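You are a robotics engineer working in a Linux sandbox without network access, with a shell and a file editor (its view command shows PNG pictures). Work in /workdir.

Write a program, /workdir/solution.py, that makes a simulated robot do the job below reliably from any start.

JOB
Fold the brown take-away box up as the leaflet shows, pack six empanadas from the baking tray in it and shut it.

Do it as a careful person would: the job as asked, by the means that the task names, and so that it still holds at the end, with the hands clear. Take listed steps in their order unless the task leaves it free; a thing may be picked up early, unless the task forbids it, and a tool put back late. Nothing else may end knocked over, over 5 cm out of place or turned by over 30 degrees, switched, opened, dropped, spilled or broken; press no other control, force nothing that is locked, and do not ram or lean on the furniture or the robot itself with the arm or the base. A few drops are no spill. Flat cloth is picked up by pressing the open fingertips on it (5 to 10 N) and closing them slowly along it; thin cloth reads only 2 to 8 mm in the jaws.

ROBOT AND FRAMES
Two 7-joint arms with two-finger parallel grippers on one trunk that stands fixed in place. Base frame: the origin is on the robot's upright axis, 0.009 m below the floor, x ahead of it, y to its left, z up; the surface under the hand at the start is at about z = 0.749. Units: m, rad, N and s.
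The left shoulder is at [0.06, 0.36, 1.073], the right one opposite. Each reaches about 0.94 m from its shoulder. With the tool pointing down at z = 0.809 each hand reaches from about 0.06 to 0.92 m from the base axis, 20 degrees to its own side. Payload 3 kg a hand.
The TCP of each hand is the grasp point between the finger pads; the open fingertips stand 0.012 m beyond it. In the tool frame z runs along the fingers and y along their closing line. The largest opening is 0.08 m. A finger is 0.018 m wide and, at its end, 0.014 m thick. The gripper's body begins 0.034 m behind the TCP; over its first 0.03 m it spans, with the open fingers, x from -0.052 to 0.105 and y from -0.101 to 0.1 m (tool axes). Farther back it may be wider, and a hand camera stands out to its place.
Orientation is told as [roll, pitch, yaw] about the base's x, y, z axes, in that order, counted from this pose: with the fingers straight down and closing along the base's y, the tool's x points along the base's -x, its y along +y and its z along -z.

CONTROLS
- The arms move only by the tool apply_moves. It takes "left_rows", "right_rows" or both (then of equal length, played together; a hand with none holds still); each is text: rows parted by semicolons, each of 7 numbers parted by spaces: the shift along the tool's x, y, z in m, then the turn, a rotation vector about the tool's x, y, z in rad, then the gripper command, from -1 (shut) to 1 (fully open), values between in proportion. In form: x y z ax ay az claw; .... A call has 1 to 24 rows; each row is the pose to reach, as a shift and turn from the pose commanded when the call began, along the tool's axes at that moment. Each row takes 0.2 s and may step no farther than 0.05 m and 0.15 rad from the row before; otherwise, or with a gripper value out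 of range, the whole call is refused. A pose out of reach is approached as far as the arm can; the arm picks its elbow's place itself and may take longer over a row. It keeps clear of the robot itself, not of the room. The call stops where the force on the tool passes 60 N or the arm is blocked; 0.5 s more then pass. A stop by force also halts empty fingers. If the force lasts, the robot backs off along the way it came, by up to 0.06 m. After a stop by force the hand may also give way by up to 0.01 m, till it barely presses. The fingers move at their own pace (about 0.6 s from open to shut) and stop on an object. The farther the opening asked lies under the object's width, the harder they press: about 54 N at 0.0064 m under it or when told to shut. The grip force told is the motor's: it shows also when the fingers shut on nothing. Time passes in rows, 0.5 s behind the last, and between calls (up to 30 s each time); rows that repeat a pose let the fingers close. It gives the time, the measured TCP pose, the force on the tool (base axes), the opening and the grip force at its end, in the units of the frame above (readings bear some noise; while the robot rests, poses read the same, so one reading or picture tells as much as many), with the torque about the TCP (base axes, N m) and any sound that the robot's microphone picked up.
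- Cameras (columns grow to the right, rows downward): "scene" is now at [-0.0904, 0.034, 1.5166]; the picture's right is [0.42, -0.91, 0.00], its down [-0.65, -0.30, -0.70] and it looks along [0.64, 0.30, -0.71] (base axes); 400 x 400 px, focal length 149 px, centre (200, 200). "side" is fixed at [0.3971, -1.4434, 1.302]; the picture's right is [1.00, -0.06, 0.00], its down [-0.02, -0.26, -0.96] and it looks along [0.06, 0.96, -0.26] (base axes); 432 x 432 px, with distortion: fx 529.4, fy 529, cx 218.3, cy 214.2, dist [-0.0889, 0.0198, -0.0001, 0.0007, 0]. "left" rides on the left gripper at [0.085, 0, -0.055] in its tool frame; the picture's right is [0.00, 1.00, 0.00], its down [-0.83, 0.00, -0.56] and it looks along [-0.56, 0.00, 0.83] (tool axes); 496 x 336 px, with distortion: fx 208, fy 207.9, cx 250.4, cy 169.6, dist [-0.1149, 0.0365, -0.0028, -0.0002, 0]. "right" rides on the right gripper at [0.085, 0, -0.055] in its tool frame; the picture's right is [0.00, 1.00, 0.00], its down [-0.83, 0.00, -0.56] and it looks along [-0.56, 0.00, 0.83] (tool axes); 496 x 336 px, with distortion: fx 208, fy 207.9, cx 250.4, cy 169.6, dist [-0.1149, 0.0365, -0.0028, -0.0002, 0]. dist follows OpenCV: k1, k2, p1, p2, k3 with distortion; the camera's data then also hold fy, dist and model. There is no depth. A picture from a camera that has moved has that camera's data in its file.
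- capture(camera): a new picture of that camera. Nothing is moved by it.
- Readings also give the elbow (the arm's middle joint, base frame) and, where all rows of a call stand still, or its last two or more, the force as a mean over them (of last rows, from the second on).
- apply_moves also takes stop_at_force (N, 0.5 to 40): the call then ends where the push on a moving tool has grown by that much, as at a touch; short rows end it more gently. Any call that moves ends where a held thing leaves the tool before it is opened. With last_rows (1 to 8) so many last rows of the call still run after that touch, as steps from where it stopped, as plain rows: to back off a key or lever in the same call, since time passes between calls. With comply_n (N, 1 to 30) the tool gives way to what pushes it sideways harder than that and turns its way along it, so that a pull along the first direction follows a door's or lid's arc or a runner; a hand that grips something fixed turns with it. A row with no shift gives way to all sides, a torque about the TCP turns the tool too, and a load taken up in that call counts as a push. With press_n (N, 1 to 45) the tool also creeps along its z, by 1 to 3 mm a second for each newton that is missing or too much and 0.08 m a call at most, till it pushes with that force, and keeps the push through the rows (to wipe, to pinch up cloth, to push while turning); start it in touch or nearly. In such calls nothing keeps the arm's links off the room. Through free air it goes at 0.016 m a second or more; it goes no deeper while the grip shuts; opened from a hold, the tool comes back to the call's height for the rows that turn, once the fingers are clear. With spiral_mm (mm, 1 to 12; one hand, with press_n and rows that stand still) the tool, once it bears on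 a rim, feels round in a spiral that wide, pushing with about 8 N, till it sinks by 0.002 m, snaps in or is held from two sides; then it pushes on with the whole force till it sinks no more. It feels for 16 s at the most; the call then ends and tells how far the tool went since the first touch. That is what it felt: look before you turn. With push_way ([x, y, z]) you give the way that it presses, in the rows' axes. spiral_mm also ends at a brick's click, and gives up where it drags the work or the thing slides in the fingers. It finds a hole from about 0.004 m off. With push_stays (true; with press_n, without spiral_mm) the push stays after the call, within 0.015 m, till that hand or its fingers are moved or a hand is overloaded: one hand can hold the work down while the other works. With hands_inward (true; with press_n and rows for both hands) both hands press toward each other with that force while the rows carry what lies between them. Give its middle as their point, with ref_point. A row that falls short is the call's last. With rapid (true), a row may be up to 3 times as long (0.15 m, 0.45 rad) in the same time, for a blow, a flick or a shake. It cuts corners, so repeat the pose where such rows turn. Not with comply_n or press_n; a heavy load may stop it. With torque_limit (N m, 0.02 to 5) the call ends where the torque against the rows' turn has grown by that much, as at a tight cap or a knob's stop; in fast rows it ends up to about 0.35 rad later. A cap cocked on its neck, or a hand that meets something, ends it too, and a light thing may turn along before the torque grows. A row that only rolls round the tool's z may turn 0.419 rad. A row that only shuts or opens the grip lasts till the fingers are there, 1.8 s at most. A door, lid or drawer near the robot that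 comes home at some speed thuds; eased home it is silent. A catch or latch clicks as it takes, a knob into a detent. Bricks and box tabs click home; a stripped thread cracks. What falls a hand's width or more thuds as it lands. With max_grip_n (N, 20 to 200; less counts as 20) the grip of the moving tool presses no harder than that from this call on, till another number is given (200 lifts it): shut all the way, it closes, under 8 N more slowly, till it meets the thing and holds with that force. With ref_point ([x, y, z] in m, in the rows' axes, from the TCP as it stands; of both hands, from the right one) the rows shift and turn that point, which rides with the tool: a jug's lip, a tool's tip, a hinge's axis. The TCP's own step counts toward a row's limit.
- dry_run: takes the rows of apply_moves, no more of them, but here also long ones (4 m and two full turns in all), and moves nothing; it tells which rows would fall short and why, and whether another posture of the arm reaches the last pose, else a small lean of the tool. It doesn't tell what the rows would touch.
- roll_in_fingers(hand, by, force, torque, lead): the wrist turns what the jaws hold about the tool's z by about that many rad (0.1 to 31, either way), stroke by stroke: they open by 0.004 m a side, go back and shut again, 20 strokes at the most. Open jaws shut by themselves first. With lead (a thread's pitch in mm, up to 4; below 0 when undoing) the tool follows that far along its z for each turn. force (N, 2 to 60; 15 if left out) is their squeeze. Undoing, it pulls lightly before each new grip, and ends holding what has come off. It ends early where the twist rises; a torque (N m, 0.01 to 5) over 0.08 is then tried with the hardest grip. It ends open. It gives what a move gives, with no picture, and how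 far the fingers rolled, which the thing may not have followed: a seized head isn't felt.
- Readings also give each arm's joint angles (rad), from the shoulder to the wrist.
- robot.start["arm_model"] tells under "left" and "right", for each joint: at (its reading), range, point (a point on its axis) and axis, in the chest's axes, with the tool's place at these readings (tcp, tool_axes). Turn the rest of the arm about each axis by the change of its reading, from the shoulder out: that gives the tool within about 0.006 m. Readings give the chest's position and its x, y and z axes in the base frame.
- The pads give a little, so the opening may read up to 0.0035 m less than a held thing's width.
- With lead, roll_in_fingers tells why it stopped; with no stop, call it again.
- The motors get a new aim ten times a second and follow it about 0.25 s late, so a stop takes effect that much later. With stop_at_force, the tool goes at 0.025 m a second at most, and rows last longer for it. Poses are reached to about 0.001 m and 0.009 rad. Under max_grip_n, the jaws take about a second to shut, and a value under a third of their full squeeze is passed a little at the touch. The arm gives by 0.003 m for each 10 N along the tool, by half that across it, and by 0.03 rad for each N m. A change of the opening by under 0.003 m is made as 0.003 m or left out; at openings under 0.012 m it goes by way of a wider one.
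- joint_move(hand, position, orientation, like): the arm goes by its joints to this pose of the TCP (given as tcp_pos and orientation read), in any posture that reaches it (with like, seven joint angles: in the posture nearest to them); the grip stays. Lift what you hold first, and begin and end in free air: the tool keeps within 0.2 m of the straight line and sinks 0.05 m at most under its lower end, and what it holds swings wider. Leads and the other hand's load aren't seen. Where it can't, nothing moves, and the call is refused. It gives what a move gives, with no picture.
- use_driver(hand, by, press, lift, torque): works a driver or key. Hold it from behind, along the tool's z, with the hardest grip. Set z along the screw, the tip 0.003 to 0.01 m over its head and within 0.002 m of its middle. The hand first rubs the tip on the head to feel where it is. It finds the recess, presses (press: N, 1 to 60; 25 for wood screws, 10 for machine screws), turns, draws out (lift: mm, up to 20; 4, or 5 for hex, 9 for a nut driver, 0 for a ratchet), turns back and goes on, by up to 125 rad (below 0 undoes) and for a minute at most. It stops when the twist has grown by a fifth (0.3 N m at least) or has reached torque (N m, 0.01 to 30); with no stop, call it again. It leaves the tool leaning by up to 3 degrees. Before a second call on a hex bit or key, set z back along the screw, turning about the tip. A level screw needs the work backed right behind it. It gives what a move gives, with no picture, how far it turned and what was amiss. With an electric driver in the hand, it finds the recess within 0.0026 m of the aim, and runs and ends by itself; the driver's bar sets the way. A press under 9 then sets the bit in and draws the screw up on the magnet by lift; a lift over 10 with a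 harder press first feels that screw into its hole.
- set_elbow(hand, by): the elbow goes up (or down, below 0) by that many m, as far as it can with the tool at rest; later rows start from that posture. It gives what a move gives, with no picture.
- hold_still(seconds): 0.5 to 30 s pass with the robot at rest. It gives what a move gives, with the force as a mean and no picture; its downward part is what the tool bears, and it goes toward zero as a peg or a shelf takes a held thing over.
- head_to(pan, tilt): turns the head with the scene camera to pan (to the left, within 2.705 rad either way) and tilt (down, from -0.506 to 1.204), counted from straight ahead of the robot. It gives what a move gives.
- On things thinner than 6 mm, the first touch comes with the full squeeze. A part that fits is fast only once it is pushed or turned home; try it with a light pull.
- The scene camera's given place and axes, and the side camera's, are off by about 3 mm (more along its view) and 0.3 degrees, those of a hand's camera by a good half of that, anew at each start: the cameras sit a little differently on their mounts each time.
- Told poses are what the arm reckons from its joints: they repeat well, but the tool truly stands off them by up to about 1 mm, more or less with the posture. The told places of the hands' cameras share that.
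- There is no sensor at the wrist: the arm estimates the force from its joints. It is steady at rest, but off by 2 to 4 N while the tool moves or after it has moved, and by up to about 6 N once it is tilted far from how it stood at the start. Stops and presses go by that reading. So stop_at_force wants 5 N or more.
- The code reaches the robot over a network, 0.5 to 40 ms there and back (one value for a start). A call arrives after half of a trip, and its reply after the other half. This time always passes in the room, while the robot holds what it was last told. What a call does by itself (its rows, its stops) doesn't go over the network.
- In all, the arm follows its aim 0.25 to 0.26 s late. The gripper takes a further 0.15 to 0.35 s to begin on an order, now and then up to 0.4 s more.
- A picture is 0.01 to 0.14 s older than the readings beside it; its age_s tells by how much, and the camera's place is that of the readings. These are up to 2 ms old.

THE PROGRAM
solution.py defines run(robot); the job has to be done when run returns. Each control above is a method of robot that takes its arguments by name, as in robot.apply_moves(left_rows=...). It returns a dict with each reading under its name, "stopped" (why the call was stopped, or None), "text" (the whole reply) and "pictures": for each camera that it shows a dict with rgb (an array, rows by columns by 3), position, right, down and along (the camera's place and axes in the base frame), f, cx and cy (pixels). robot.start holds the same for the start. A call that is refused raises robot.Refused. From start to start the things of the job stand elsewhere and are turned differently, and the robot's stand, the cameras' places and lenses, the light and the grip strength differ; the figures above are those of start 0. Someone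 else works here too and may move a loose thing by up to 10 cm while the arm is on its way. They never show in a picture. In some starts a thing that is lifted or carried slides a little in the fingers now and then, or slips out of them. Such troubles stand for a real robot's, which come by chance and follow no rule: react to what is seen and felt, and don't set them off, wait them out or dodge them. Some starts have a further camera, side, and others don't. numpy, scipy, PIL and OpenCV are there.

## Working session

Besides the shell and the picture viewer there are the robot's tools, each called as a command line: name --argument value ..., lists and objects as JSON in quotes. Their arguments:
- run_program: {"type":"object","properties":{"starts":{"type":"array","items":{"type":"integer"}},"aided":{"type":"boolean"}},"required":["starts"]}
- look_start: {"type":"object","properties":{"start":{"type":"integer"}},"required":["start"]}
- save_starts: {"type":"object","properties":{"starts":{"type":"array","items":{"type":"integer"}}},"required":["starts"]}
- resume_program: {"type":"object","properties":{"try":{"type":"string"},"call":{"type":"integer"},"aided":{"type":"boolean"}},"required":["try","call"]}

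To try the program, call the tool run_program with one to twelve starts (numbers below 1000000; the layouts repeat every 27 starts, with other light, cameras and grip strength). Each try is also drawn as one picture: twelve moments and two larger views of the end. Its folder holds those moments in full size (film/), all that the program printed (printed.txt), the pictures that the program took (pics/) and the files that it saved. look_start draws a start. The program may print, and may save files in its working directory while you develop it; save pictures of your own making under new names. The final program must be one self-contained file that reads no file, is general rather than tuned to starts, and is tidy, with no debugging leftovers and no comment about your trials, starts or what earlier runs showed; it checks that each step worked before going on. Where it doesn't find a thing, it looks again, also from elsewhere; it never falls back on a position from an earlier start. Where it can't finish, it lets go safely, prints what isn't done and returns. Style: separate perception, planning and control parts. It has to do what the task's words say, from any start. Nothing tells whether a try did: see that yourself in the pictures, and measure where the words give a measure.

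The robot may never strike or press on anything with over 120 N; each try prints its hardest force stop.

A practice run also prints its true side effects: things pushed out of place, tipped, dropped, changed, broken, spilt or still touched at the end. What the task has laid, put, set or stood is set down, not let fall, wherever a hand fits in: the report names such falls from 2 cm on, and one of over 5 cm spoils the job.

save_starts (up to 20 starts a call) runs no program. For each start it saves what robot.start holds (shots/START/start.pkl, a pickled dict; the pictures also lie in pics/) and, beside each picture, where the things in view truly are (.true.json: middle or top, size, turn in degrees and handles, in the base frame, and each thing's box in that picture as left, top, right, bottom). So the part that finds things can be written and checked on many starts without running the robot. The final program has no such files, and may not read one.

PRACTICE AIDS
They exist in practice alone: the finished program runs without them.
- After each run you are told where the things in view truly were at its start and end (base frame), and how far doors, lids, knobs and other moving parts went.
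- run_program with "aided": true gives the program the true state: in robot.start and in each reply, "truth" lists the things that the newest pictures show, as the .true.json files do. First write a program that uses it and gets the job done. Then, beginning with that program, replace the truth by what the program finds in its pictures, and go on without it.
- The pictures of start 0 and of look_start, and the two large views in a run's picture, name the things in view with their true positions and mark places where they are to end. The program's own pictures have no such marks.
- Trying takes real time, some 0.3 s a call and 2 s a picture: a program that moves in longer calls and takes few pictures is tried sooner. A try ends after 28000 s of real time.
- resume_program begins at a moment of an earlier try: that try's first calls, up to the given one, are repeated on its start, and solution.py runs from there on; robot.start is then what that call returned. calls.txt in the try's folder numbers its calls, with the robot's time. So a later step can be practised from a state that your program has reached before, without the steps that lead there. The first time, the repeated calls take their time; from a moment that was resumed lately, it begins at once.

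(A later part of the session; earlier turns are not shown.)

```bash
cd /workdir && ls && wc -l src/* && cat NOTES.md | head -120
```

```text
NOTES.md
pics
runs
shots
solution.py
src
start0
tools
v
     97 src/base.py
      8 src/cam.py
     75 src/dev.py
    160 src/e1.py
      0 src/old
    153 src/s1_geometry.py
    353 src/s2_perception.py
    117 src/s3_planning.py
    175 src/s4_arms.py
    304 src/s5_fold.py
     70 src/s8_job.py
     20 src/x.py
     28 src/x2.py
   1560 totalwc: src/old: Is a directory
```

```bash
cd /workdir && cat src/s1_geometry.py src/s3_planning.py
```

```text
"""Fold a take-away box, pack six empanadas in it and shut it, with two arms.

Parts: geometry (frames, the hand, the box), perception, planning, control
(arms and skills) and the job. Lengths are in metres, angles in degrees.
"""
import re
from collections import namedtuple

import cv2
import numpy as np
from scipy import ndimage
from scipy.optimize import least_squares
from scipy.spatial.transform import Rotation

# ======================================================================
# Geometry
# ======================================================================

HANDS = ('left', 'right')
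OTHER = {'left': 'right', 'right': 'left'}
DOWN = np.diag([-1.0, 1.0, -1.0])   # tool axes: fingers down, closing along y
OPEN = 0.08                         # largest opening of the jaws
TIP = 0.012                         # fingertips beyond the TCP
FINGER = 0.014                      # a fingertip's thickness
HALF_FINGER = 0.009                 # half of a finger's width
BODY = 0.0466                       # the hand's body behind the fingertips
PAD = 0.018                         # height of a finger's pad
TABLE_GUESS = 0.749                 # the told height of the table, till it is measured

Pose = namedtuple('Pose', 'pos axes width', defaults=(None, None, None))


class Trouble(Exception):
    """A step could not be done."""


def vec(*values):
    return np.array(values, float)


def sin(degrees):
    return np.sin(np.radians(degrees))


def cos(degrees):
    return np.cos(np.radians(degrees))


def wrap(degrees):
    return (degrees + 180.0) % 360.0 - 180.0


def heading(direction):
    return np.degrees(np.arctan2(direction[1], direction[0]))


def turn(axis, degrees):
    return Rotation.from_rotvec(np.radians(degrees) * np.asarray(axis, float)).as_matrix()


def about_x(degrees):
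    return turn((1, 0, 0), degrees)


def about_z(degrees):
    return turn((0, 0, 1), degrees)


# The box's frame: origin on the table under the middle of its floor, +y toward
# the front wall, -y toward the lid. Panels are given as they lie in the blank.
CARD = 0.0024
SIDE_X, FRONT_Y, EAR_Y, WING_X = 0.106, 0.1056, 0.103, 0.1025
WALL, LID, WING, FLAP = 0.0524, 0.203, 0.0435, 0.0445
TOP_Y, INNER_Y, INNER_WALL = 0.1584, 0.164, 0.0551
LID_Y = -FRONT_Y - WALL
FLAP_Y = LID_Y - LID

Panel = namedtuple('Panel', 'parent hinge outward outline')


def blank_panels():
    """The panels of the blank by name, each after the one that it hangs on."""
    def mirrored(*half):
        return list(half) + [(-x, y) for x, y in reversed(half)]

    panels = {
        'floor': Panel(None, None, None, mirrored((SIDE_X, -FRONT_Y), (SIDE_X, FRONT_Y))),
        'front': Panel('floor', (0, FRONT_Y), (0, 1), mirrored((0.107, FRONT_Y), (0.107, TOP_Y))),
        'top': Panel('front', (0, TOP_Y), (0, 1), mirrored((0.104, TOP_Y), (0.104, INNER_Y))),
        'inner': Panel('top', (0, INNER_Y), (0, 1), mirrored(
            (0.103, INNER_Y), (0.100, 0.2135), (0.076, 0.2135), (0.074, 0.2168),
            (0.044, 0.2168), (0.042, 0.2135))),
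        'back': Panel('floor', (0, -FRONT_Y), (0, -1), mirrored((0.107, -FRONT_Y), (0.107, LID_Y))),
        'lid': Panel('back', (0, LID_Y), (0, -1), mirrored((WING_X, LID_Y), (WING_X, FLAP_Y))),
        'flap': Panel('lid', (0, FLAP_Y), (0, -1), mirrored((0.097, FLAP_Y), (0.085, FLAP_Y - FLAP))),
    }
    for sx in (-1, 1):
        rim = SIDE_X + WALL
        panels['side', sx] = Panel('floor', (sx * SIDE_X, 0), (sx, 0), [
            (sx * x, y) for x, y in ((SIDE_X, -EAR_Y), (rim, -EAR_Y), (rim, EAR_Y), (SIDE_X, EAR_Y))])
        panels['wing', sx] = Panel('lid', (sx * WING_X, -0.275), (sx, 0), [
            (sx * x, y) for x, y in ((WING_X, -0.165), (0.114, -0.169), (0.131, -0.187),
                                     (0.146, -0.213), (0.146, -0.338), (WING_X, -0.355))])
        for sy in (-1, 1):
            panels['ear', sx, sy] = Panel(('side', sx), (0, sy * EAR_Y), (0, sy), [
                (sx * x, sy * y) for x, y in ((0.109, EAR_Y), (0.1565, EAR_Y), (0.1565, 0.143),
                                              (0.146, 0.1615), (0.109, 0.1615))])
    return panels


PANELS = blank_panels()


def along_outline(outline, spacing):
    """Points all round a polygon, its corners among them."""
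    corners = np.array(outline, float)
    points = []
    for a, b in zip(corners, np.roll(corners, -1, 0)):
        count = int(np.ceil(np.linalg.norm(b - a) / spacing))
        points.extend(a + (b - a) * k / count for k in range(count))
    return np.array(points)


class Box:
    """Where the box is, how large it is and how far each crease is folded."""

    def __init__(self, state):
        self.state = {'scale': 1.0, **dict.fromkeys(PANELS, 0.0), **state}
        self.origin = vec(self['x'], self['y'], self['z'])
        self.axes = about_z(self['yaw'])

    def __getitem__(self, name):
        return self.state[name]

    def changed(self, values):
        return Box({**self.state, **values})

    def to_base(self, points):
        return self.origin + self['scale'] * np.asarray(points, float) @ self.axes.T

    def from_base(self, points):
        return (np.asarray(points, float) - self.origin) @ self.axes / self['scale']

    def folds(self):
        """For each panel the turn and shift that take it from the blank to its place."""
        folds = {'floor': (np.eye(3), np.zeros(3))}
        for name, panel in PANELS.items():
            if panel.parent:
                axes, shift = folds[panel.parent]
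                hinge = vec(*panel.hinge, CARD / 2)
                own = axes @ turn((panel.outward[1], -panel.outward[0], 0), self[name])
                folds[name] = (own, shift + axes @ hinge - own @ hinge)
        return folds


# ======================================================================
# Planning
# ======================================================================

REACH = 0.775       # of the wrist from its shoulder, with a little to spare
WRIST = 0.207       # the wrist behind the TCP
HOLD_Y = 0.185      # where a hand holds the blank down, on the lid or the front wall

# What a step needs round the box, as points of the box's frame: table under the fingers,
# room for the hand's body, and places to reach with the front (1) or back (-1) hand or either (0).
Needs = namedtuple('Needs', 'table body reach')


def step_needs():
    needs = {
        'top': Needs([(0, 0.245)], [(0.03, 0.29), (-0.03, 0.29)], [(0, 0.05, 1)]),
        'front': Needs([(0, -HOLD_Y)], [(0.03, 0.29), (-0.03, 0.29)], [(0, 0.05, 1), (0, -HOLD_Y, -1)]),
        'flap': Needs([(0, -0.43)], [(0, -0.47)], [(0, -0.25, -1), (0, -0.37, -1)]),
        'pack': Needs([(0, -0.26)], [], [(0.045, -0.04, 0), (-0.045, -0.04, 0)]),
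        'lid': Needs([(0, -0.36)], [(0.19, 0), (-0.19, 0), (0.11, -0.5), (-0.11, -0.5)],
                     [(0, 0.08, -1), (0, -0.52, -1), (0, 0.2, 1)]),
    }
    for sx in (-1, 1):
        needs['side', sx] = Needs([(sx * 0.18, 0)], [(sx * 0.212, 0.03), (sx * 0.212, -0.03)], [(sx * 0.125, 0, 0)])
        needs['wing', sx] = Needs([(sx * 0.168, -0.275)], [(sx * 0.2, -0.245), (sx * 0.2, -0.305)],
                                  [(sx * 0.112, -0.275, -1)])
    for sy in (-1, 1):
        needs['ears', sy] = Needs([(0, -sy * HOLD_Y)], [(0.185, sy * 0.15), (-0.185, sy * 0.15)], [
            (0, -sy * HOLD_Y, -sy), *((sx * x, sy * y, sy) for sx in (-1, 1) for x, y in ((0.095, 0.15), (0.105, 0.075)))])
    return needs


NEEDS = step_needs()


class Planner:
    """Chooses the hand for each step and the place on the table where the box is worked on."""

    def __init__(self, start, box):
        chest, axes = np.array(start['chest position']), np.array(start['chest axes'])
        self.shoulders = {hand: chest + np.array(start['arm_model'][hand]['point'][0]) @ axes for hand in HANDS}
        front = 'left' if box.axes[1, 1] > 0 else 'right'
        self.hand_at = {1: front, -1: OTHER[front]}
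        self.room = None

    def stretch(self, hand, points):
        return np.linalg.norm(np.asarray(points)[..., :2] - self.shoulders[hand][:2], axis=-1)

    def nearer_hand(self, point):
        return min(HANDS, key=lambda hand: self.stretch(hand, point))

    def wrist_yaw(self, hand, point, yaw):
        """A yaw, counted in whole turns so that it lies nearest to the middle of the wrist's range."""
        middle = heading(point - self.shoulders[hand]) + (45 if hand == 'right' else -45)
        return middle + wrap(yaw - middle), abs(wrap(yaw - middle))

    def survey_pose(self, hand, box):
        """A pose from which a hand's camera overlooks its end of the box and the table's edge."""
        yaw = heading(box.origin)
        spot = box.origin + about_z(yaw) @ vec(-0.24, 0.17 if hand == 'left' else -0.23, 0.31)
        out = (spot - self.shoulders[hand]) * (1, 1, 0)
        return Pose(spot + out * max(0.0, 0.33 / np.linalg.norm(out) - 1), about_z(yaw) @ DOWN, OPEN)

    def rest_pose(self, hand, box):
        """A pose out of the other arm's way and clear of the wall."""
        outward = 1 if hand == 'left' else -1
        for angle in range(25, -61, -5):
            spot = self.shoulders[hand] + about_z(outward * angle) @ vec(0.36, 0, 0)
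            if self.room.from_wall(spot) > 0.19:
                break
        return Pose(vec(*spot[:2], box['z'] + 0.27), about_z(outward * (angle - 40)) @ DOWN, OPEN)

    def shortfall(self, step, places, spare):
        """By how much the needs of a step are missed with the box at each of places (x, y, yaw)."""
        def at(x, y):
            c, s = cos(places[:, 2]), sin(places[:, 2])
            return places[:, :2] + np.stack([c * x - s * y, s * x + c * y], 1)

        room, needs = self.room, NEEDS[step]
        margins = []
        for point in needs.table:
            margins += [room.on_table(at(*point)), room.from_tray(at(*point)), room.from_tall(at(*point))]
        margins += [room.from_tall(at(*point)) for point in needs.body]
        for x, y, end in needs.reach:
            hands = [self.hand_at[end]] if end else HANDS
            margins.append(REACH - np.min([self.stretch(hand, at(x, y)) for hand in hands], 0))
        return np.maximum(spare - np.array(margins), 0).sum(0)

    def crowding(self, box, places):
        """How far the box, as it is folded now, would run into things or off the table at each place."""
        outline = cv2.convexHull(box.from_base(np.vstack([p for p, _ in rims(box).values()]))[:, :2].astype(np.float32))
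        worst = np.zeros(len(places))
        c, s = cos(places[:, 2]), sin(places[:, 2])
        for x, y in along_outline(cv2.approxPolyDP(outline, 0.003, True)[:, 0], 0.04):
            point = places[:, :2] + np.stack([c * x - s * y, s * x + c * y], 1)
            worst = np.max([worst, 0.008 - self.room.from_tray(point), 0.008 - self.room.from_tall(point),
                            -0.09 - self.room.on_table(point)], 0)
        return np.maximum(worst, 0.11 - self.room.on_table(places))

    def work_place(self, box, steps):
        """Where to slide the box for the first of the steps that are left, or None if it can stay."""
        now = vec(box['x'], box['y'], box['yaw'])
        if self.shortfall(steps[0], now[None], 0.004)[0] == 0:
            return None
        best = now
        for shift, angle in ((0.02, 4.0), (0.004, 1.0)):
            counts = np.mgrid[-9:10, -9:10, -10:11].reshape(3, -1).T
            places = best + counts * (shift, shift, angle)
            cost = (20 * self.crowding(box, places) + 10 * self.shortfall(steps[0], places, 0.012)
                    + sum(self.shortfall(step, places, 0.016) for step in steps)
                    + 0.1 * np.linalg.norm((places - now) * (1, 1, 0.004), axis=1))
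            best = places[np.argmin(cost)]
        if np.linalg.norm((best - now) * (1, 1, 0.004)) < 0.008:
            return None
        return box.changed(dict(zip(('x', 'y', 'yaw'), best)))
```

```bash
cd /workdir && cat src/s2_perception.py
```

```text
# ======================================================================
# Perception
# ======================================================================

# Colours are told apart by their warmth: log(red / blue), counted from white.
TABLE_WARMTH, CARD_WARMTH, PASTRY_WARMTH = -0.13, 0.17, 0.72
BLEED = 0.4                               # pixels by which blur widens bright card
PAD_MIDDLE = vec(0.0002, 0.005, 0.0016)   # of a pad's picture, tool axes, y from its face
RIMS = {name: np.insert(along_outline(panel.outline, 0.006), 2, CARD / 2, axis=1)
        for name, panel in PANELS.items()}


def sample(image, pixels, outside=0.0):
    """Values of an image at pixel places that need not be whole."""
    return ndimage.map_coordinates(image, [pixels[..., 1] - 0.5, pixels[..., 0] - 0.5],
                                   order=1, cval=outside, output=np.float32)


def fill(mask, pixels):
    cv2.fillPoly(mask, [np.round((pixels - 0.5) * 8).astype(np.int32)], 1, shift=3)


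class View:
    """A picture with its camera's geometry and the kind of each pixel."""

    def __init__(self, picture):
        self.rgb = cv2.GaussianBlur(picture['rgb'].astype(np.float32), (0, 0), 0.7)
        self.shape = self.rgb.shape[:2]
        self.position = np.array(picture['position'], float)
        self.axes = np.array([picture[k] for k in ('right', 'down', 'along')], float)
        self.focal = vec(picture['f'], picture.get('fy', picture['f']))
        self.centre = vec(picture['cx'], picture['cy'])
        self.dist = np.array(picture.get('dist', np.zeros(5)), float)
        self.warmth = np.log((self.rgb[..., 0] + 4) / (self.rgb[..., 2] + 4))
        self.seen = np.ones(self.shape, bool)
        self.card = self.table = self.evidence = None

    def classify(self, white, solids):
        """Sorts the pixels, given white's warmth and the corners of what blocks the view."""
        hidden = np.zeros(self.shape, np.uint8)
        for corners in solids:
            if ((corners - self.position) @ self.axes[2]).min() > 0:
                fill(hidden, cv2.convexHull(self.project(corners).astype(np.float32))[:, 0])
        self.seen = hidden == 0
        self.warmth = self.warmth - white
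        reddish = np.log((self.rgb[..., 0] + 4) / (self.rgb[..., 1] + 4)) > white / 2 - 0.06
        self.card = self.seen & reddish & (self.warmth > CARD_WARMTH)
        self.table = self.seen & (self.warmth < TABLE_WARMTH)
        self.evidence = np.where(self.card, 1.0, np.where(self.table, -1.0, -0.4)) * self.seen

    def project(self, points):
        local = (np.asarray(points, float) - self.position) @ self.axes.T
        flat = local[..., :2] / np.maximum(local[..., 2:], 0.01)
        x, y = np.clip(flat[..., 0], -2, 2), np.clip(flat[..., 1], -2, 2)
        k1, k2, p1, p2, k3 = self.dist
        r2 = np.minimum(x * x + y * y, 3.2)
        radial = 1 + r2 * (k1 + r2 * (k2 + r2 * k3))
        skew = np.stack([2 * p1 * x * y + p2 * (r2 + 2 * x * x), p1 * (r2 + 2 * y * y) + 2 * p2 * x * y], -1)
        return (flat * radial[..., None] + skew) * self.focal + self.centre

    def rays(self, pixels):
        flat = ((np.asarray(pixels, float) - self.centre) / self.focal).reshape(-1, 1, 2)
        flat = cv2.undistortPoints(flat, np.eye(3), self.dist)[:, 0]
        return np.insert(flat, 2, 1.0, axis=1) @ self.axes

    def on_level(self, pixels, z):
        rays = self.rays(pixels)
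        return self.position + rays * ((z - self.position[2]) / rays[:, 2:])

    def near(self, image, point, radius):
        """The median of an image round the place where a point shows."""
        u, v = self.project(point).astype(int)
        return float(np.median(image[v - radius:v + radius, u - radius:u + radius]))


class Grid:
    """Square cells on a level plane of the base frame."""

    def __init__(self, middle, half, cell):
        self.cell = cell
        self.corner = np.asarray(middle[:2]) - half
        steps = (np.arange(int(2 * half / cell)) + 0.5) * cell
        x, y = np.meshgrid(self.corner[0] + steps, self.corner[1] + steps)
        self.points = np.dstack([x, y, np.full_like(x, middle[2])])

    def cells(self, points):
        return (np.asarray(points)[..., :2] - self.corner) / self.cell

    def gather(self, view, image):
        return sample(image.astype(np.float32), view.project(self.points))


def block(pose, xs, ys, zs):
    return pose.pos + np.array([(x, y, z) for x in xs for y in ys for z in zs]) @ pose.axes.T


def finger_solids(pose):
    half = pose.width / 2
    return [np.vstack([block(pose, (-0.012, 0.012), (s * (half - 0.003), s * (half + 0.017)), (TIP + 0.003,)),
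                       block(pose, (-0.013, 0.013), (s * (half - 0.003), s * (half + 0.031)), (-0.036,))])
            for s in (-1, 1)]


def hand_solids(pose):
    """Convex pieces, as their corners, that cover a hand."""
    return finger_solids(pose) + [block(pose, (-0.055, 0.032), (-0.106, 0.106), (-0.032, -0.06))]


def arm_solids(pose):
    """The same for a hand with its camera and wrist."""
    return hand_solids(pose) + [block(pose, (-0.055, 0.035), (-0.106, 0.106), (-0.06, -0.11)),
                                block(pose, (0.0, 0.11), (-0.025, 0.025), (-0.03, -0.11)),
                                block(pose, (-0.07, 0.07), (-0.07, 0.07), (-0.11, -0.27))]


def mount_error(view, pose):
    """How far a hand's camera sits off its told place, in tool axes, by its two black pads."""
    brightness = view.rgb.max(2)
    pixels, areas = [], []
    for s in (-1, 1):
        pad = pose.pos + pose.axes @ (PAD_MIDDLE * (1, s, 1) + (0, s * pose.width / 2, 0))
        dark = view.near(brightness, pad, 8)
        light = view.near(brightness, finger_shaft(pose, s), 4)
        blobs, _ = ndimage.label(ndimage.binary_opening(brightness < dark + 0.35 * (light - dark), np.ones((7, 7))))
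        u, v = view.project(pad).astype(int)
        rows, columns = np.nonzero(blobs == blobs[v, u])
        pixels.append((columns.mean() + 0.5, rows.mean() + 0.5))
        areas.append(len(rows))
    rays = view.rays(pixels) @ pose.axes
    if max(areas) > 1.08 * min(areas) or rays[1, 1] - rays[0, 1] < 0.1:
        return None
    depth = (pose.width + 2 * PAD_MIDDLE[1]) / (rays[1, 1] - rays[0, 1])
    error = PAD_MIDDLE * (1, 0, 1) - depth * rays.mean(0) - (view.position - pose.pos) @ pose.axes
    return error if np.linalg.norm(error) < 0.01 else None


def finger_shaft(pose, side):
    return pose.pos + pose.axes @ vec(0.003, side * (pose.width / 2 + 0.012), -0.016)


def rims(box):
    """The rim points of each panel, and its normal, in the base frame."""
    return {name: (box.to_base(RIMS[name] @ axes.T + shift), box.axes @ axes[:, 2])
            for name, (axes, shift) in box.folds().items()}


def silhouette(view, panel_rims):
    mask = np.zeros(view.shape, np.uint8)
    for points, _ in panel_rims.values():
        fill(mask, view.project(points))
    return mask


def likeness(box, views):
    """Pixels of card that the box explains, less those that it covers wrongly."""
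    panel_rims = rims(box)
    return sum(view.evidence[silhouette(view, panel_rims) > 0].sum() for view in views)


def outline_offsets(view, panel_rims, reach):
    """Searches across the box's expected outline for the card's true edge.

    For each rim point it gives the outward direction in the picture, how many pixels out
    the edge lies, whether one was found, and whether the point is on the visible outline.
    """
    mask = silhouette(view, panel_rims)
    pixels, normals = [], []
    for points, normal in panel_rims.values():
        here = view.project(points)
        along = np.roll(here, -1, 0) - np.roll(here, 1, 0)
        out = along[:, ::-1] * (1, -1) / (np.linalg.norm(along, axis=1, keepdims=True) + 1e-9)
        out *= np.round(sample(mask, here - 2.5 * out) - sample(mask, here + 2.5 * out))[:, None]
        thickness = np.abs(((view.project(points + normal * CARD / 2) - here) * out).sum(1, keepdims=True))
        pixels.append(here + out * thickness)
        normals.append(out)
    pixels, normals = np.vstack(pixels), np.vstack(normals)
    steps = np.arange(-reach - 3, reach + 3.1, 0.5)
    lines = pixels[:, None] + steps[:, None] * normals[:, None]
    shown = normals.any(1) & (sample(view.seen, lines[:, np.abs(steps) < 5]).min(1) > 0.99)
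    warmth = np.minimum(sample(view.warmth, lines), 0.5)
    rows = np.arange(len(lines))[:, None]
    drop = ndimage.correlate1d(sample(view.evidence, lines), np.repeat([1, 0, -1], [6, 1, 6]) / 6, axis=1)
    best = 6 + np.argmax((drop - 0.5 * np.abs(steps) / reach)[:, 6:-6], 1)[:, None]
    edge = warmth[rows, best + np.arange(-6, 7)]
    inside, outside = edge[:, :2].mean(1, keepdims=True), edge[:, -2:].mean(1, keepdims=True)
    share = np.clip((edge - outside) / np.maximum(inside - outside, 0.05), 0, 1)
    offsets = steps[best[:, 0]] + (share.sum(1) - 6.5) * 0.5 - BLEED
    found = shown & (drop[rows, best][:, 0] > 0.9)
    return normals, offsets, found, shown


def fit_box(prior, views, spreads):
    """Fits the box's outline to the pictures.

    spreads tells which values may change and by about how much. It gives the box
    and the share of its visible outline on which an edge of card then lies.
    """
    names = list(spreads)
    spread = np.array([spreads[name] for name in names], float)
    box, agreement = prior, 0.0
    for reach in (16, 16, 12, 8, 6, 4, 4, 3):
        panel_rims = rims(box)
        points = [np.vstack([p for p, _ in moved.values()]) for moved in [panel_rims] + [
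            rims(box.changed({name: box[name] + 0.01 * spreads[name]})) for name in names]]
        slopes, offsets, visible = [], [], 1
        for view in views:
            normals, offset, found, shown = outline_offsets(view, panel_rims, reach)
            across = (view.project(np.array(points)[:, found]) * normals[found]).sum(2)
            slopes.append((across[1:] - across[0]).T / 0.01)
            offsets.append(offset[found])
            visible += shown.sum()
        slopes, offsets = np.vstack(slopes), np.concatenate(offsets)
        back = np.array([prior[name] - box[name] for name in names]) / spread
        step = np.zeros(len(names))
        for _ in range(4):
            weight = 0.2 / (1 + ((offsets - slopes @ step) / (reach / 3)) ** 2)
            step = np.linalg.solve(slopes.T * weight @ slopes + np.eye(len(names)),
                                   slopes.T @ (weight * offsets) + back)
        box = box.changed({name: box[name] + change for name, change in zip(names, step * spread)})
        agreement = (np.abs(offsets - slopes @ step) < 2.5).sum() / max(visible, 40)
    return box, agreement


def search_box(box, views, half, turns):
    """Slides and turns the box's picture over the table till it covers the card best."""
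    grid = Grid(box.origin, half + 0.5, 0.005)
    evidence = sum(grid.gather(view, view.evidence) for view in views)
    patch = Grid(box.origin, 0.5, grid.cell)
    best = (-np.inf, box)
    for change in turns:
        turned = box.changed({'yaw': box['yaw'] + change})
        shape = np.zeros(patch.points.shape[:2], np.uint8)
        for points, _ in rims(turned).values():
            fill(shape, patch.cells(points))
        _, score, _, place = cv2.minMaxLoc(cv2.matchTemplate(evidence, shape.astype(np.float32), cv2.TM_CCORR))
        if score > best[0]:
            x, y = box.origin[:2] + np.array(place) * grid.cell - half
            best = (score, turned.changed({'x': x, 'y': y}))
    return best[1]


def signed_distance(mask, cell):
    """How far each cell is from the mask; below zero inside it."""
    if not mask.any():
        return np.ones(mask.shape, np.float32)
    return ((ndimage.distance_transform_edt(~mask) - ndimage.distance_transform_edt(mask)) * cell).astype(np.float32)


def large_parts(mask, cells):
    labels, count = ndimage.label(mask)
    return [labels == k for k in 1 + np.flatnonzero(np.bincount(labels.ravel(), minlength=count + 1)[1:] >= cells)]


class Room:
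    """The table's top and what stands on it, as seen from above."""

    def __init__(self, views, box):
        self.grid = grid = Grid(box.origin, 0.9, 0.005)
        weights = [grid.gather(view, view.seen) / np.linalg.norm(grid.points - view.position, axis=2) ** 4
                   for view in views]

        def share(images):
            return sum(w * grid.gather(view, image) for w, view, image in zip(weights, views, images)) / (
                sum(weights) + 1e-9)

        bare = ndimage.binary_opening(share([view.table for view in views]) > 0.4)
        rows, columns = np.nonzero(sum(large_parts(bare, 0.03 / grid.cell ** 2), np.zeros(bare.shape)))
        if not len(rows):
            raise Trouble('the table is not seen')
        middle, size, angle = cv2.minAreaRect(grid.points[rows, columns, :2].astype(np.float32))
        self.middle, self.half, self.axes = vec(*middle), vec(*size) / 2, about_z(angle)[:2, :2]
        covered = bare.astype(np.uint8)
        for points, _ in rims(box).values():
            fill(covered, grid.cells(points))
        things = ndimage.binary_opening((covered == 0) & (self.on_table(grid.points) > 0.03), np.ones((7, 7)))
        pastry = share([view.warmth > PASTRY_WARMTH for view in views]) > 0.5
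        parts = large_parts(things, 0.005 / grid.cell ** 2)
        trays = [part for part in parts if pastry[part].mean() > 0.1 and part.sum() * grid.cell ** 2 < 0.12]
        if not trays:
            raise Trouble('the baking tray is not seen')
        tray = max(trays, key=lambda part: pastry[part].sum())
        self.tray = grid.points[tray].mean(0)
        self.tray_distance = signed_distance(tray, grid.cell)
        self.tall_distance = signed_distance((sum(parts) > 0) & ~tray, grid.cell)

    def on_table(self, points):
        """How far points lie inside the table's edges."""
        return (self.half - np.abs((points[..., :2] - self.middle) @ self.axes)).min(-1)

    def from_wall(self, points):
        """How far points are from the wall in which the table ends beyond the tray."""
        k = np.argmax(self.half)
        outward = self.axes[:, k] * np.sign((self.tray[:2] - self.middle) @ self.axes[:, k])
        return self.half[k] - (points[..., :2] - self.middle) @ outward

    def from_tray(self, points):
        return sample(self.tray_distance, self.grid.cells(points), 1.0)

    def from_tall(self, points):
        """How far points are from the leaflet and any other thing of unknown height."""
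        return sample(self.tall_distance, self.grid.cells(points), 1.0)


class Eyes:
    """Takes pictures and keeps each camera's white and mounting."""

    def __init__(self, robot, arms):
        self.robot, self.arms = robot, arms
        self.whites = {hand: [] for hand in HANDS}
        self.mounts = {hand: [] for hand in HANDS}

    def view(self, camera):
        view = View(self.robot.capture(camera=camera)['pictures'][camera])
        poses = {hand: self.arms.pose(hand) for hand in HANDS}
        if camera not in HANDS:
            view.classify(np.median(view.warmth), arm_solids(poses['left']) + arm_solids(poses['right']))
            return view
        pose = poses[camera]
        if pose.width > OPEN - 0.004 or not self.whites[camera]:
            self.whites[camera] += [view.near(view.warmth, finger_shaft(pose, s), 5) for s in (-1, 1)]
            error = mount_error(view, pose)
            self.mounts[camera] += [] if error is None else [error]
        if self.mounts[camera]:
            view.position += pose.axes @ np.median(self.mounts[camera], 0)
        view.classify(np.median(self.whites[camera][:4]), hand_solids(pose) + arm_solids(poses[OTHER[camera]]))
        return view


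POSE_SPREADS = {'x': 0.02, 'y': 0.02, 'yaw': 5.0}
AGREED = 0.7    # share of the outline that a good fit explains


def find_blank(views, level):
    """The flat blank's rough place anywhere in front of the robot."""
    return search_box(Box({'x': 0.55, 'y': 0.0, 'z': level, 'yaw': 0.0}), views, 0.7, range(-180, 180, 4))


def track_box(box, views, unsure):
    """Finds the box again near where it was; unsure gives the range of each crease that may have moved."""
    spreads = {**POSE_SPREADS, **{name: 3.0 for name in PANELS if box[name]}, **dict.fromkeys(unsure, 8.0)}
    best = (box, 0.0)
    for half in (0.0, 0.15):
        guess = search_box(best[0], views, half, range(-36, 37, 4)) if half else box
        guess, _ = fit_box(guess, views, POSE_SPREADS)
        for name, (low, high) in unsure.items():
            guess = max((guess.changed({name: float(angle)}) for angle in np.arange(low, high + 1, 3)),
                        key=lambda option: likeness(option, views) - 2 * abs(option[name] - box[name]))
        best = max(best, fit_box(guess, views, spreads), key=lambda result: result[1])
        if best[1] > AGREED + 0.1:
            break
    return best
```

```bash
cd /workdir && cat src/s4_arms.py src/s8_job.py
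```

```text
# ======================================================================
# Control: the arms
# ======================================================================

HOVER = 0.15    # height of the TCP over the table at which a hand travels and looks


class Arms:
    """Moves the hands through poses of the base frame and keeps the last readings."""

    def __init__(self, robot):
        self.robot = robot
        self.readings = robot.start
        self.clicks = 0
        self.aim = {hand: self.pose(hand) for hand in HANDS}
        self.idle_force = {hand: np.zeros(3) for hand in HANDS}

    def pose(self, hand):
        axes = Rotation.from_euler('xyz', self.readings[hand + '_orientation']).as_matrix() @ DOWN
        return Pose(np.array(self.readings[hand + '_tcp_pos']), axes, self.readings[hand + '_width'])

    def force(self, hand):
        return np.array(self.readings[hand + '_wrist_force']) - self.idle_force[hand]

    def grip(self, hand):
        return self.readings[hand + '_grip_force']

    def aim_here(self, hand):
        self.aim[hand] = self.pose(hand)._replace(width=self.aim[hand].width)

    def settle(self, hand):
        """In free air: counts further moves from the measured pose, and forces from the present one."""
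        self.aim_here(hand)
        self.idle_force[hand] += self.force(hand)

    def wait(self, seconds):
        self.take(self.robot.hold_still(seconds=seconds))

    def take(self, reply):
        self.readings = reply
        self.clicks += sum(line.count('click') for line in reply['text'].splitlines() if 'heard' in line)

    def rows_through(self, hand, poses, step, swing):
        rows, last = [], self.aim[hand]
        for pose in poses:
            pose = Pose(*(old if new is None else new for old, new in zip(last, pose)))
            shift, twist = pose.pos - last.pos, Rotation.from_matrix(last.axes.T @ pose.axes).as_rotvec()
            count = max(1, int(np.ceil(max(np.linalg.norm(shift) / step, np.linalg.norm(twist) / swing))))
            rows += [Pose(last.pos + shift * k / count,
                          last.axes @ Rotation.from_rotvec(twist * k / count).as_matrix(), pose.width)
                     for k in range(1, count + 1)]
            last = pose
        return rows

    def move(self, hand, poses, step=0.045, swing=0.14, **options):
        """Goes through the poses; it gives False where stop_at_force ended the move early."""
        rows = self.rows_through(hand, poses, step, swing)
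        while rows:
            aim, batch = self.aim[hand], rows[:24]
            text = ';'.join(' '.join('%.5f' % value for value in (
                *(row.pos - aim.pos) @ aim.axes, *Rotation.from_matrix(aim.axes.T @ row.axes).as_rotvec(),
                np.clip(2 * row.width / OPEN - 1, -1, 1))) for row in batch)
            self.take(self.robot.apply_moves(**{hand + '_rows': text}, **options))
            self.aim[hand] = batch[-1]
            stopped = self.readings['stopped'] or ''
            if 'out of reach' in self.readings['text']:
                self.aim_here(hand)
                raise Trouble('the %s hand fell short of its aim' % hand)
            if not stopped:
                rows = rows[24:]
                continue
            self.aim_here(hand)
            if 'as much as was asked' in stopped:
                return False
            if 'left the tool' not in stopped:
                raise Trouble(stopped)
            row = re.search(r'row (\d+)', stopped)
            rows = self.rows_through(hand, rows[max(0, int(row.group(1)) - 1) if row else 0:], step * 1.05, swing)
        return True


class Bench:
    """The robot at the table: what it knows of the box, and moves in the box's frame."""

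    def __init__(self, robot):
        self.robot = robot
        self.arms = Arms(robot)
        self.eyes = Eyes(robot, self.arms)
        self.box = self.planner = None
        self.resting = set()
        self.steps_left = []

    def survey(self):
        """Finds the blank, the table's height and edges, the tray and what else stands about."""
        for _ in range(3):
            first = [self.eyes.view(camera) for camera in (*HANDS, 'scene')]
            self.box = find_blank(first, TABLE_GUESS)
            self.planner = Planner(self.robot.start, self.box)
            for hand in ('right', 'left'):
                self.travel(hand, self.planner.survey_pose(hand, self.box))
            views = [self.eyes.view(hand) for hand in HANDS]
            self.box, agreement = fit_box(find_blank(views, TABLE_GUESS), views,
                                          {**POSE_SPREADS, 'z': 0.02, 'scale': 0.02})
            if abs(self.box['scale'] - 1) < 0.015:    # too little to be told from a change of height
                self.box, agreement = fit_box(self.box.changed({'scale': 1.0}), views, {**POSE_SPREADS, 'z': 0.02})
            if agreement > AGREED:
                self.planner.room = Room(views + [view for view in first[:2] if likeness(self.box, [view]) >= 0],
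                                         self.box)
                return
        raise Trouble('the flat box is not found')

    def look(self, hands, unsure=None):
        """Finds the box afresh from where the hands are, or else from over the table's edge."""
        box, agreement = track_box(self.box, [self.eyes.view(hand) for hand in hands], unsure or {})
        if agreement >= AGREED:
            self.box = box
            return
        here = self.arms.aim[hands[0]]
        self.look_around(hands[:1], unsure)
        self.travel(hands[0], here)

    def look_around(self, hands=HANDS, unsure=None):
        """Takes hands back to where they overlook the table and finds the box from there."""
        for hand in hands:
            self.travel(hand, self.planner.survey_pose(hand, self.box))
        box, agreement = track_box(self.box, [self.eyes.view(hand) for hand in HANDS], unsure or {})
        if agreement < AGREED - 0.15:
            raise Trouble('the box is lost from sight')
        self.box = box

    def in_base(self, pose):
        return Pose(None if pose.pos is None else self.box.to_base(pose.pos),
                    None if pose.axes is None else self.box.axes @ pose.axes, pose.width)

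    def in_box(self, pose):
        return Pose(self.box.from_base(pose.pos), self.box.axes.T @ pose.axes, pose.width)

    def go(self, hand, *poses, **options):
        return self.arms.move(hand, [self.in_base(pose) for pose in poses], **options)

    def upright(self, hand, point, yaw):
        """Axes in the box's frame with the fingers down at this yaw, or half a turn on if that is easier."""
        place = self.box.to_base(point)
        return about_z(min(yaw, yaw + 180, key=lambda option: self.planner.wrist_yaw(
            hand, place, option + self.box['yaw'])[1])) @ DOWN

    def travel(self, hand, goal, **options):
        """Rises, then crosses to a pose of the base frame in free air, turning the wrist the way it can."""
        self.resting.discard(hand)
        here = self.arms.aim[hand]
        top = vec(*here.pos[:2], max(here.pos[2], min(goal.pos[2], self.box['z'] + HOVER)))
        yaws = [self.planner.wrist_yaw(hand, pose.pos, heading(pose.axes[:, 1]) - 90)[0] for pose in (here, goal)]
        poses = [Pose(top), goal]
        if abs(yaws[1] - yaws[0]) > 120:
            poses.insert(1, Pose((top + goal.pos) / 2, about_z(np.mean(yaws)) @ DOWN))
        self.arms.move(hand, poses, **options)
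        self.arms.settle(hand)

    def hover(self, hand, point, axes, width=OPEN, height=HOVER):
        self.travel(hand, self.in_base(Pose(vec(*point[:2], height), axes, width)))

    def rest(self, hand):
        if hand not in self.resting:
            self.travel(hand, self.planner.rest_pose(hand, self.box))
            self.resting.add(hand)

    def let_go(self, hand):
        """Takes the load off a hand, opens it and lifts it clear."""
        here = self.arms.pose(hand)
        eased = here.pos + (0, 0, 0.003)
        top = vec(*here.pos[:2], max(eased[2], self.box['z'] + HOVER))
        self.arms.move(hand, [Pose(eased, here.axes)] * 3 + [Pose(width=OPEN)] * 5 + [Pose(top)], 0.02)
        self.arms.settle(hand)


# ======================================================================
# The job
# ======================================================================

Step = namedtuple('Step', 'key words action')
ATTEMPTS = 3


def job_steps(bench):
    """The leaflet's steps in their order, with the packing before the lid is shut."""
    def crease(name, words, length, enough, farthest):
        return Step(name, words, lambda: Crease(bench, name, length).fold(enough, farthest))

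    place = vec(bench.box['x'], bench.box['y'], bench.box['yaw'])[None]
    sides = sorted((-1, 1), key=lambda sx: bench.planner.shortfall(('side', sx), place, 0.004)[0])
    return [
        *(crease(('side', sx), 'fold a side up', WALL, 72, 138) for sx in sides),
        Step(('ears', 1), 'fold the front ears in', lambda: fold_ears(bench, 1)),
        Step(('ears', -1), 'fold the back ears in', lambda: fold_ears(bench, -1)),
        crease('top', 'crease the inner wall', INNER_WALL, 55, 120),
        Step('front', 'lock the front wall', lambda: close_front_wall(bench)),
        *(crease(('wing', sx), 'fold a wing of the lid up', WING, 87, 157) for sx in sides),
        crease('flap', 'fold the flap of the lid up', FLAP, 84, 157),
        Step('pack', 'pack the empanadas', lambda: Packer(bench).pack()),
        Step('lid', 'shut the lid', lambda: Lid(bench).shut()),
    ]


def free_hands(bench):
    """Lets go of everything and lifts both hands clear, as far as that can be done."""
    for hand in HANDS:
        try:
            bench.let_go(hand)
        except (Trouble, bench.robot.Refused) as trouble:
            print('The %s hand could not be lifted clear: %s' % (hand, trouble))


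def do_step(bench, step):
    """Does a step; after a mishap it lets go, looks at the box again and tries anew."""
    for attempt in range(ATTEMPTS):
        try:
            if attempt:
                free_hands(bench)
                bench.look_around()
            make_room(bench)
            step.action()
            return
        except Trouble as trouble:
            if attempt == ATTEMPTS - 1:
                raise
            print('Trying again to %s: %s' % (step.words, trouble))


def run(robot):
    bench = Bench(robot)
    steps = [Step(None, 'find, fold, pack and shut the box', None)]
    try:
        bench.survey()
        steps = job_steps(bench)
        while steps:
            bench.steps_left = [step.key for step in steps]
            do_step(bench, steps[0])
            steps.pop(0)
        print('The box is folded, packed with six empanadas and shut.')
    except (Trouble, robot.Refused) as trouble:
        if bench.box is not None:
            free_hands(bench)
        print('Stopped: %s. Not done: %s.' % (trouble, '; '.join(step.words for step in steps)))
```

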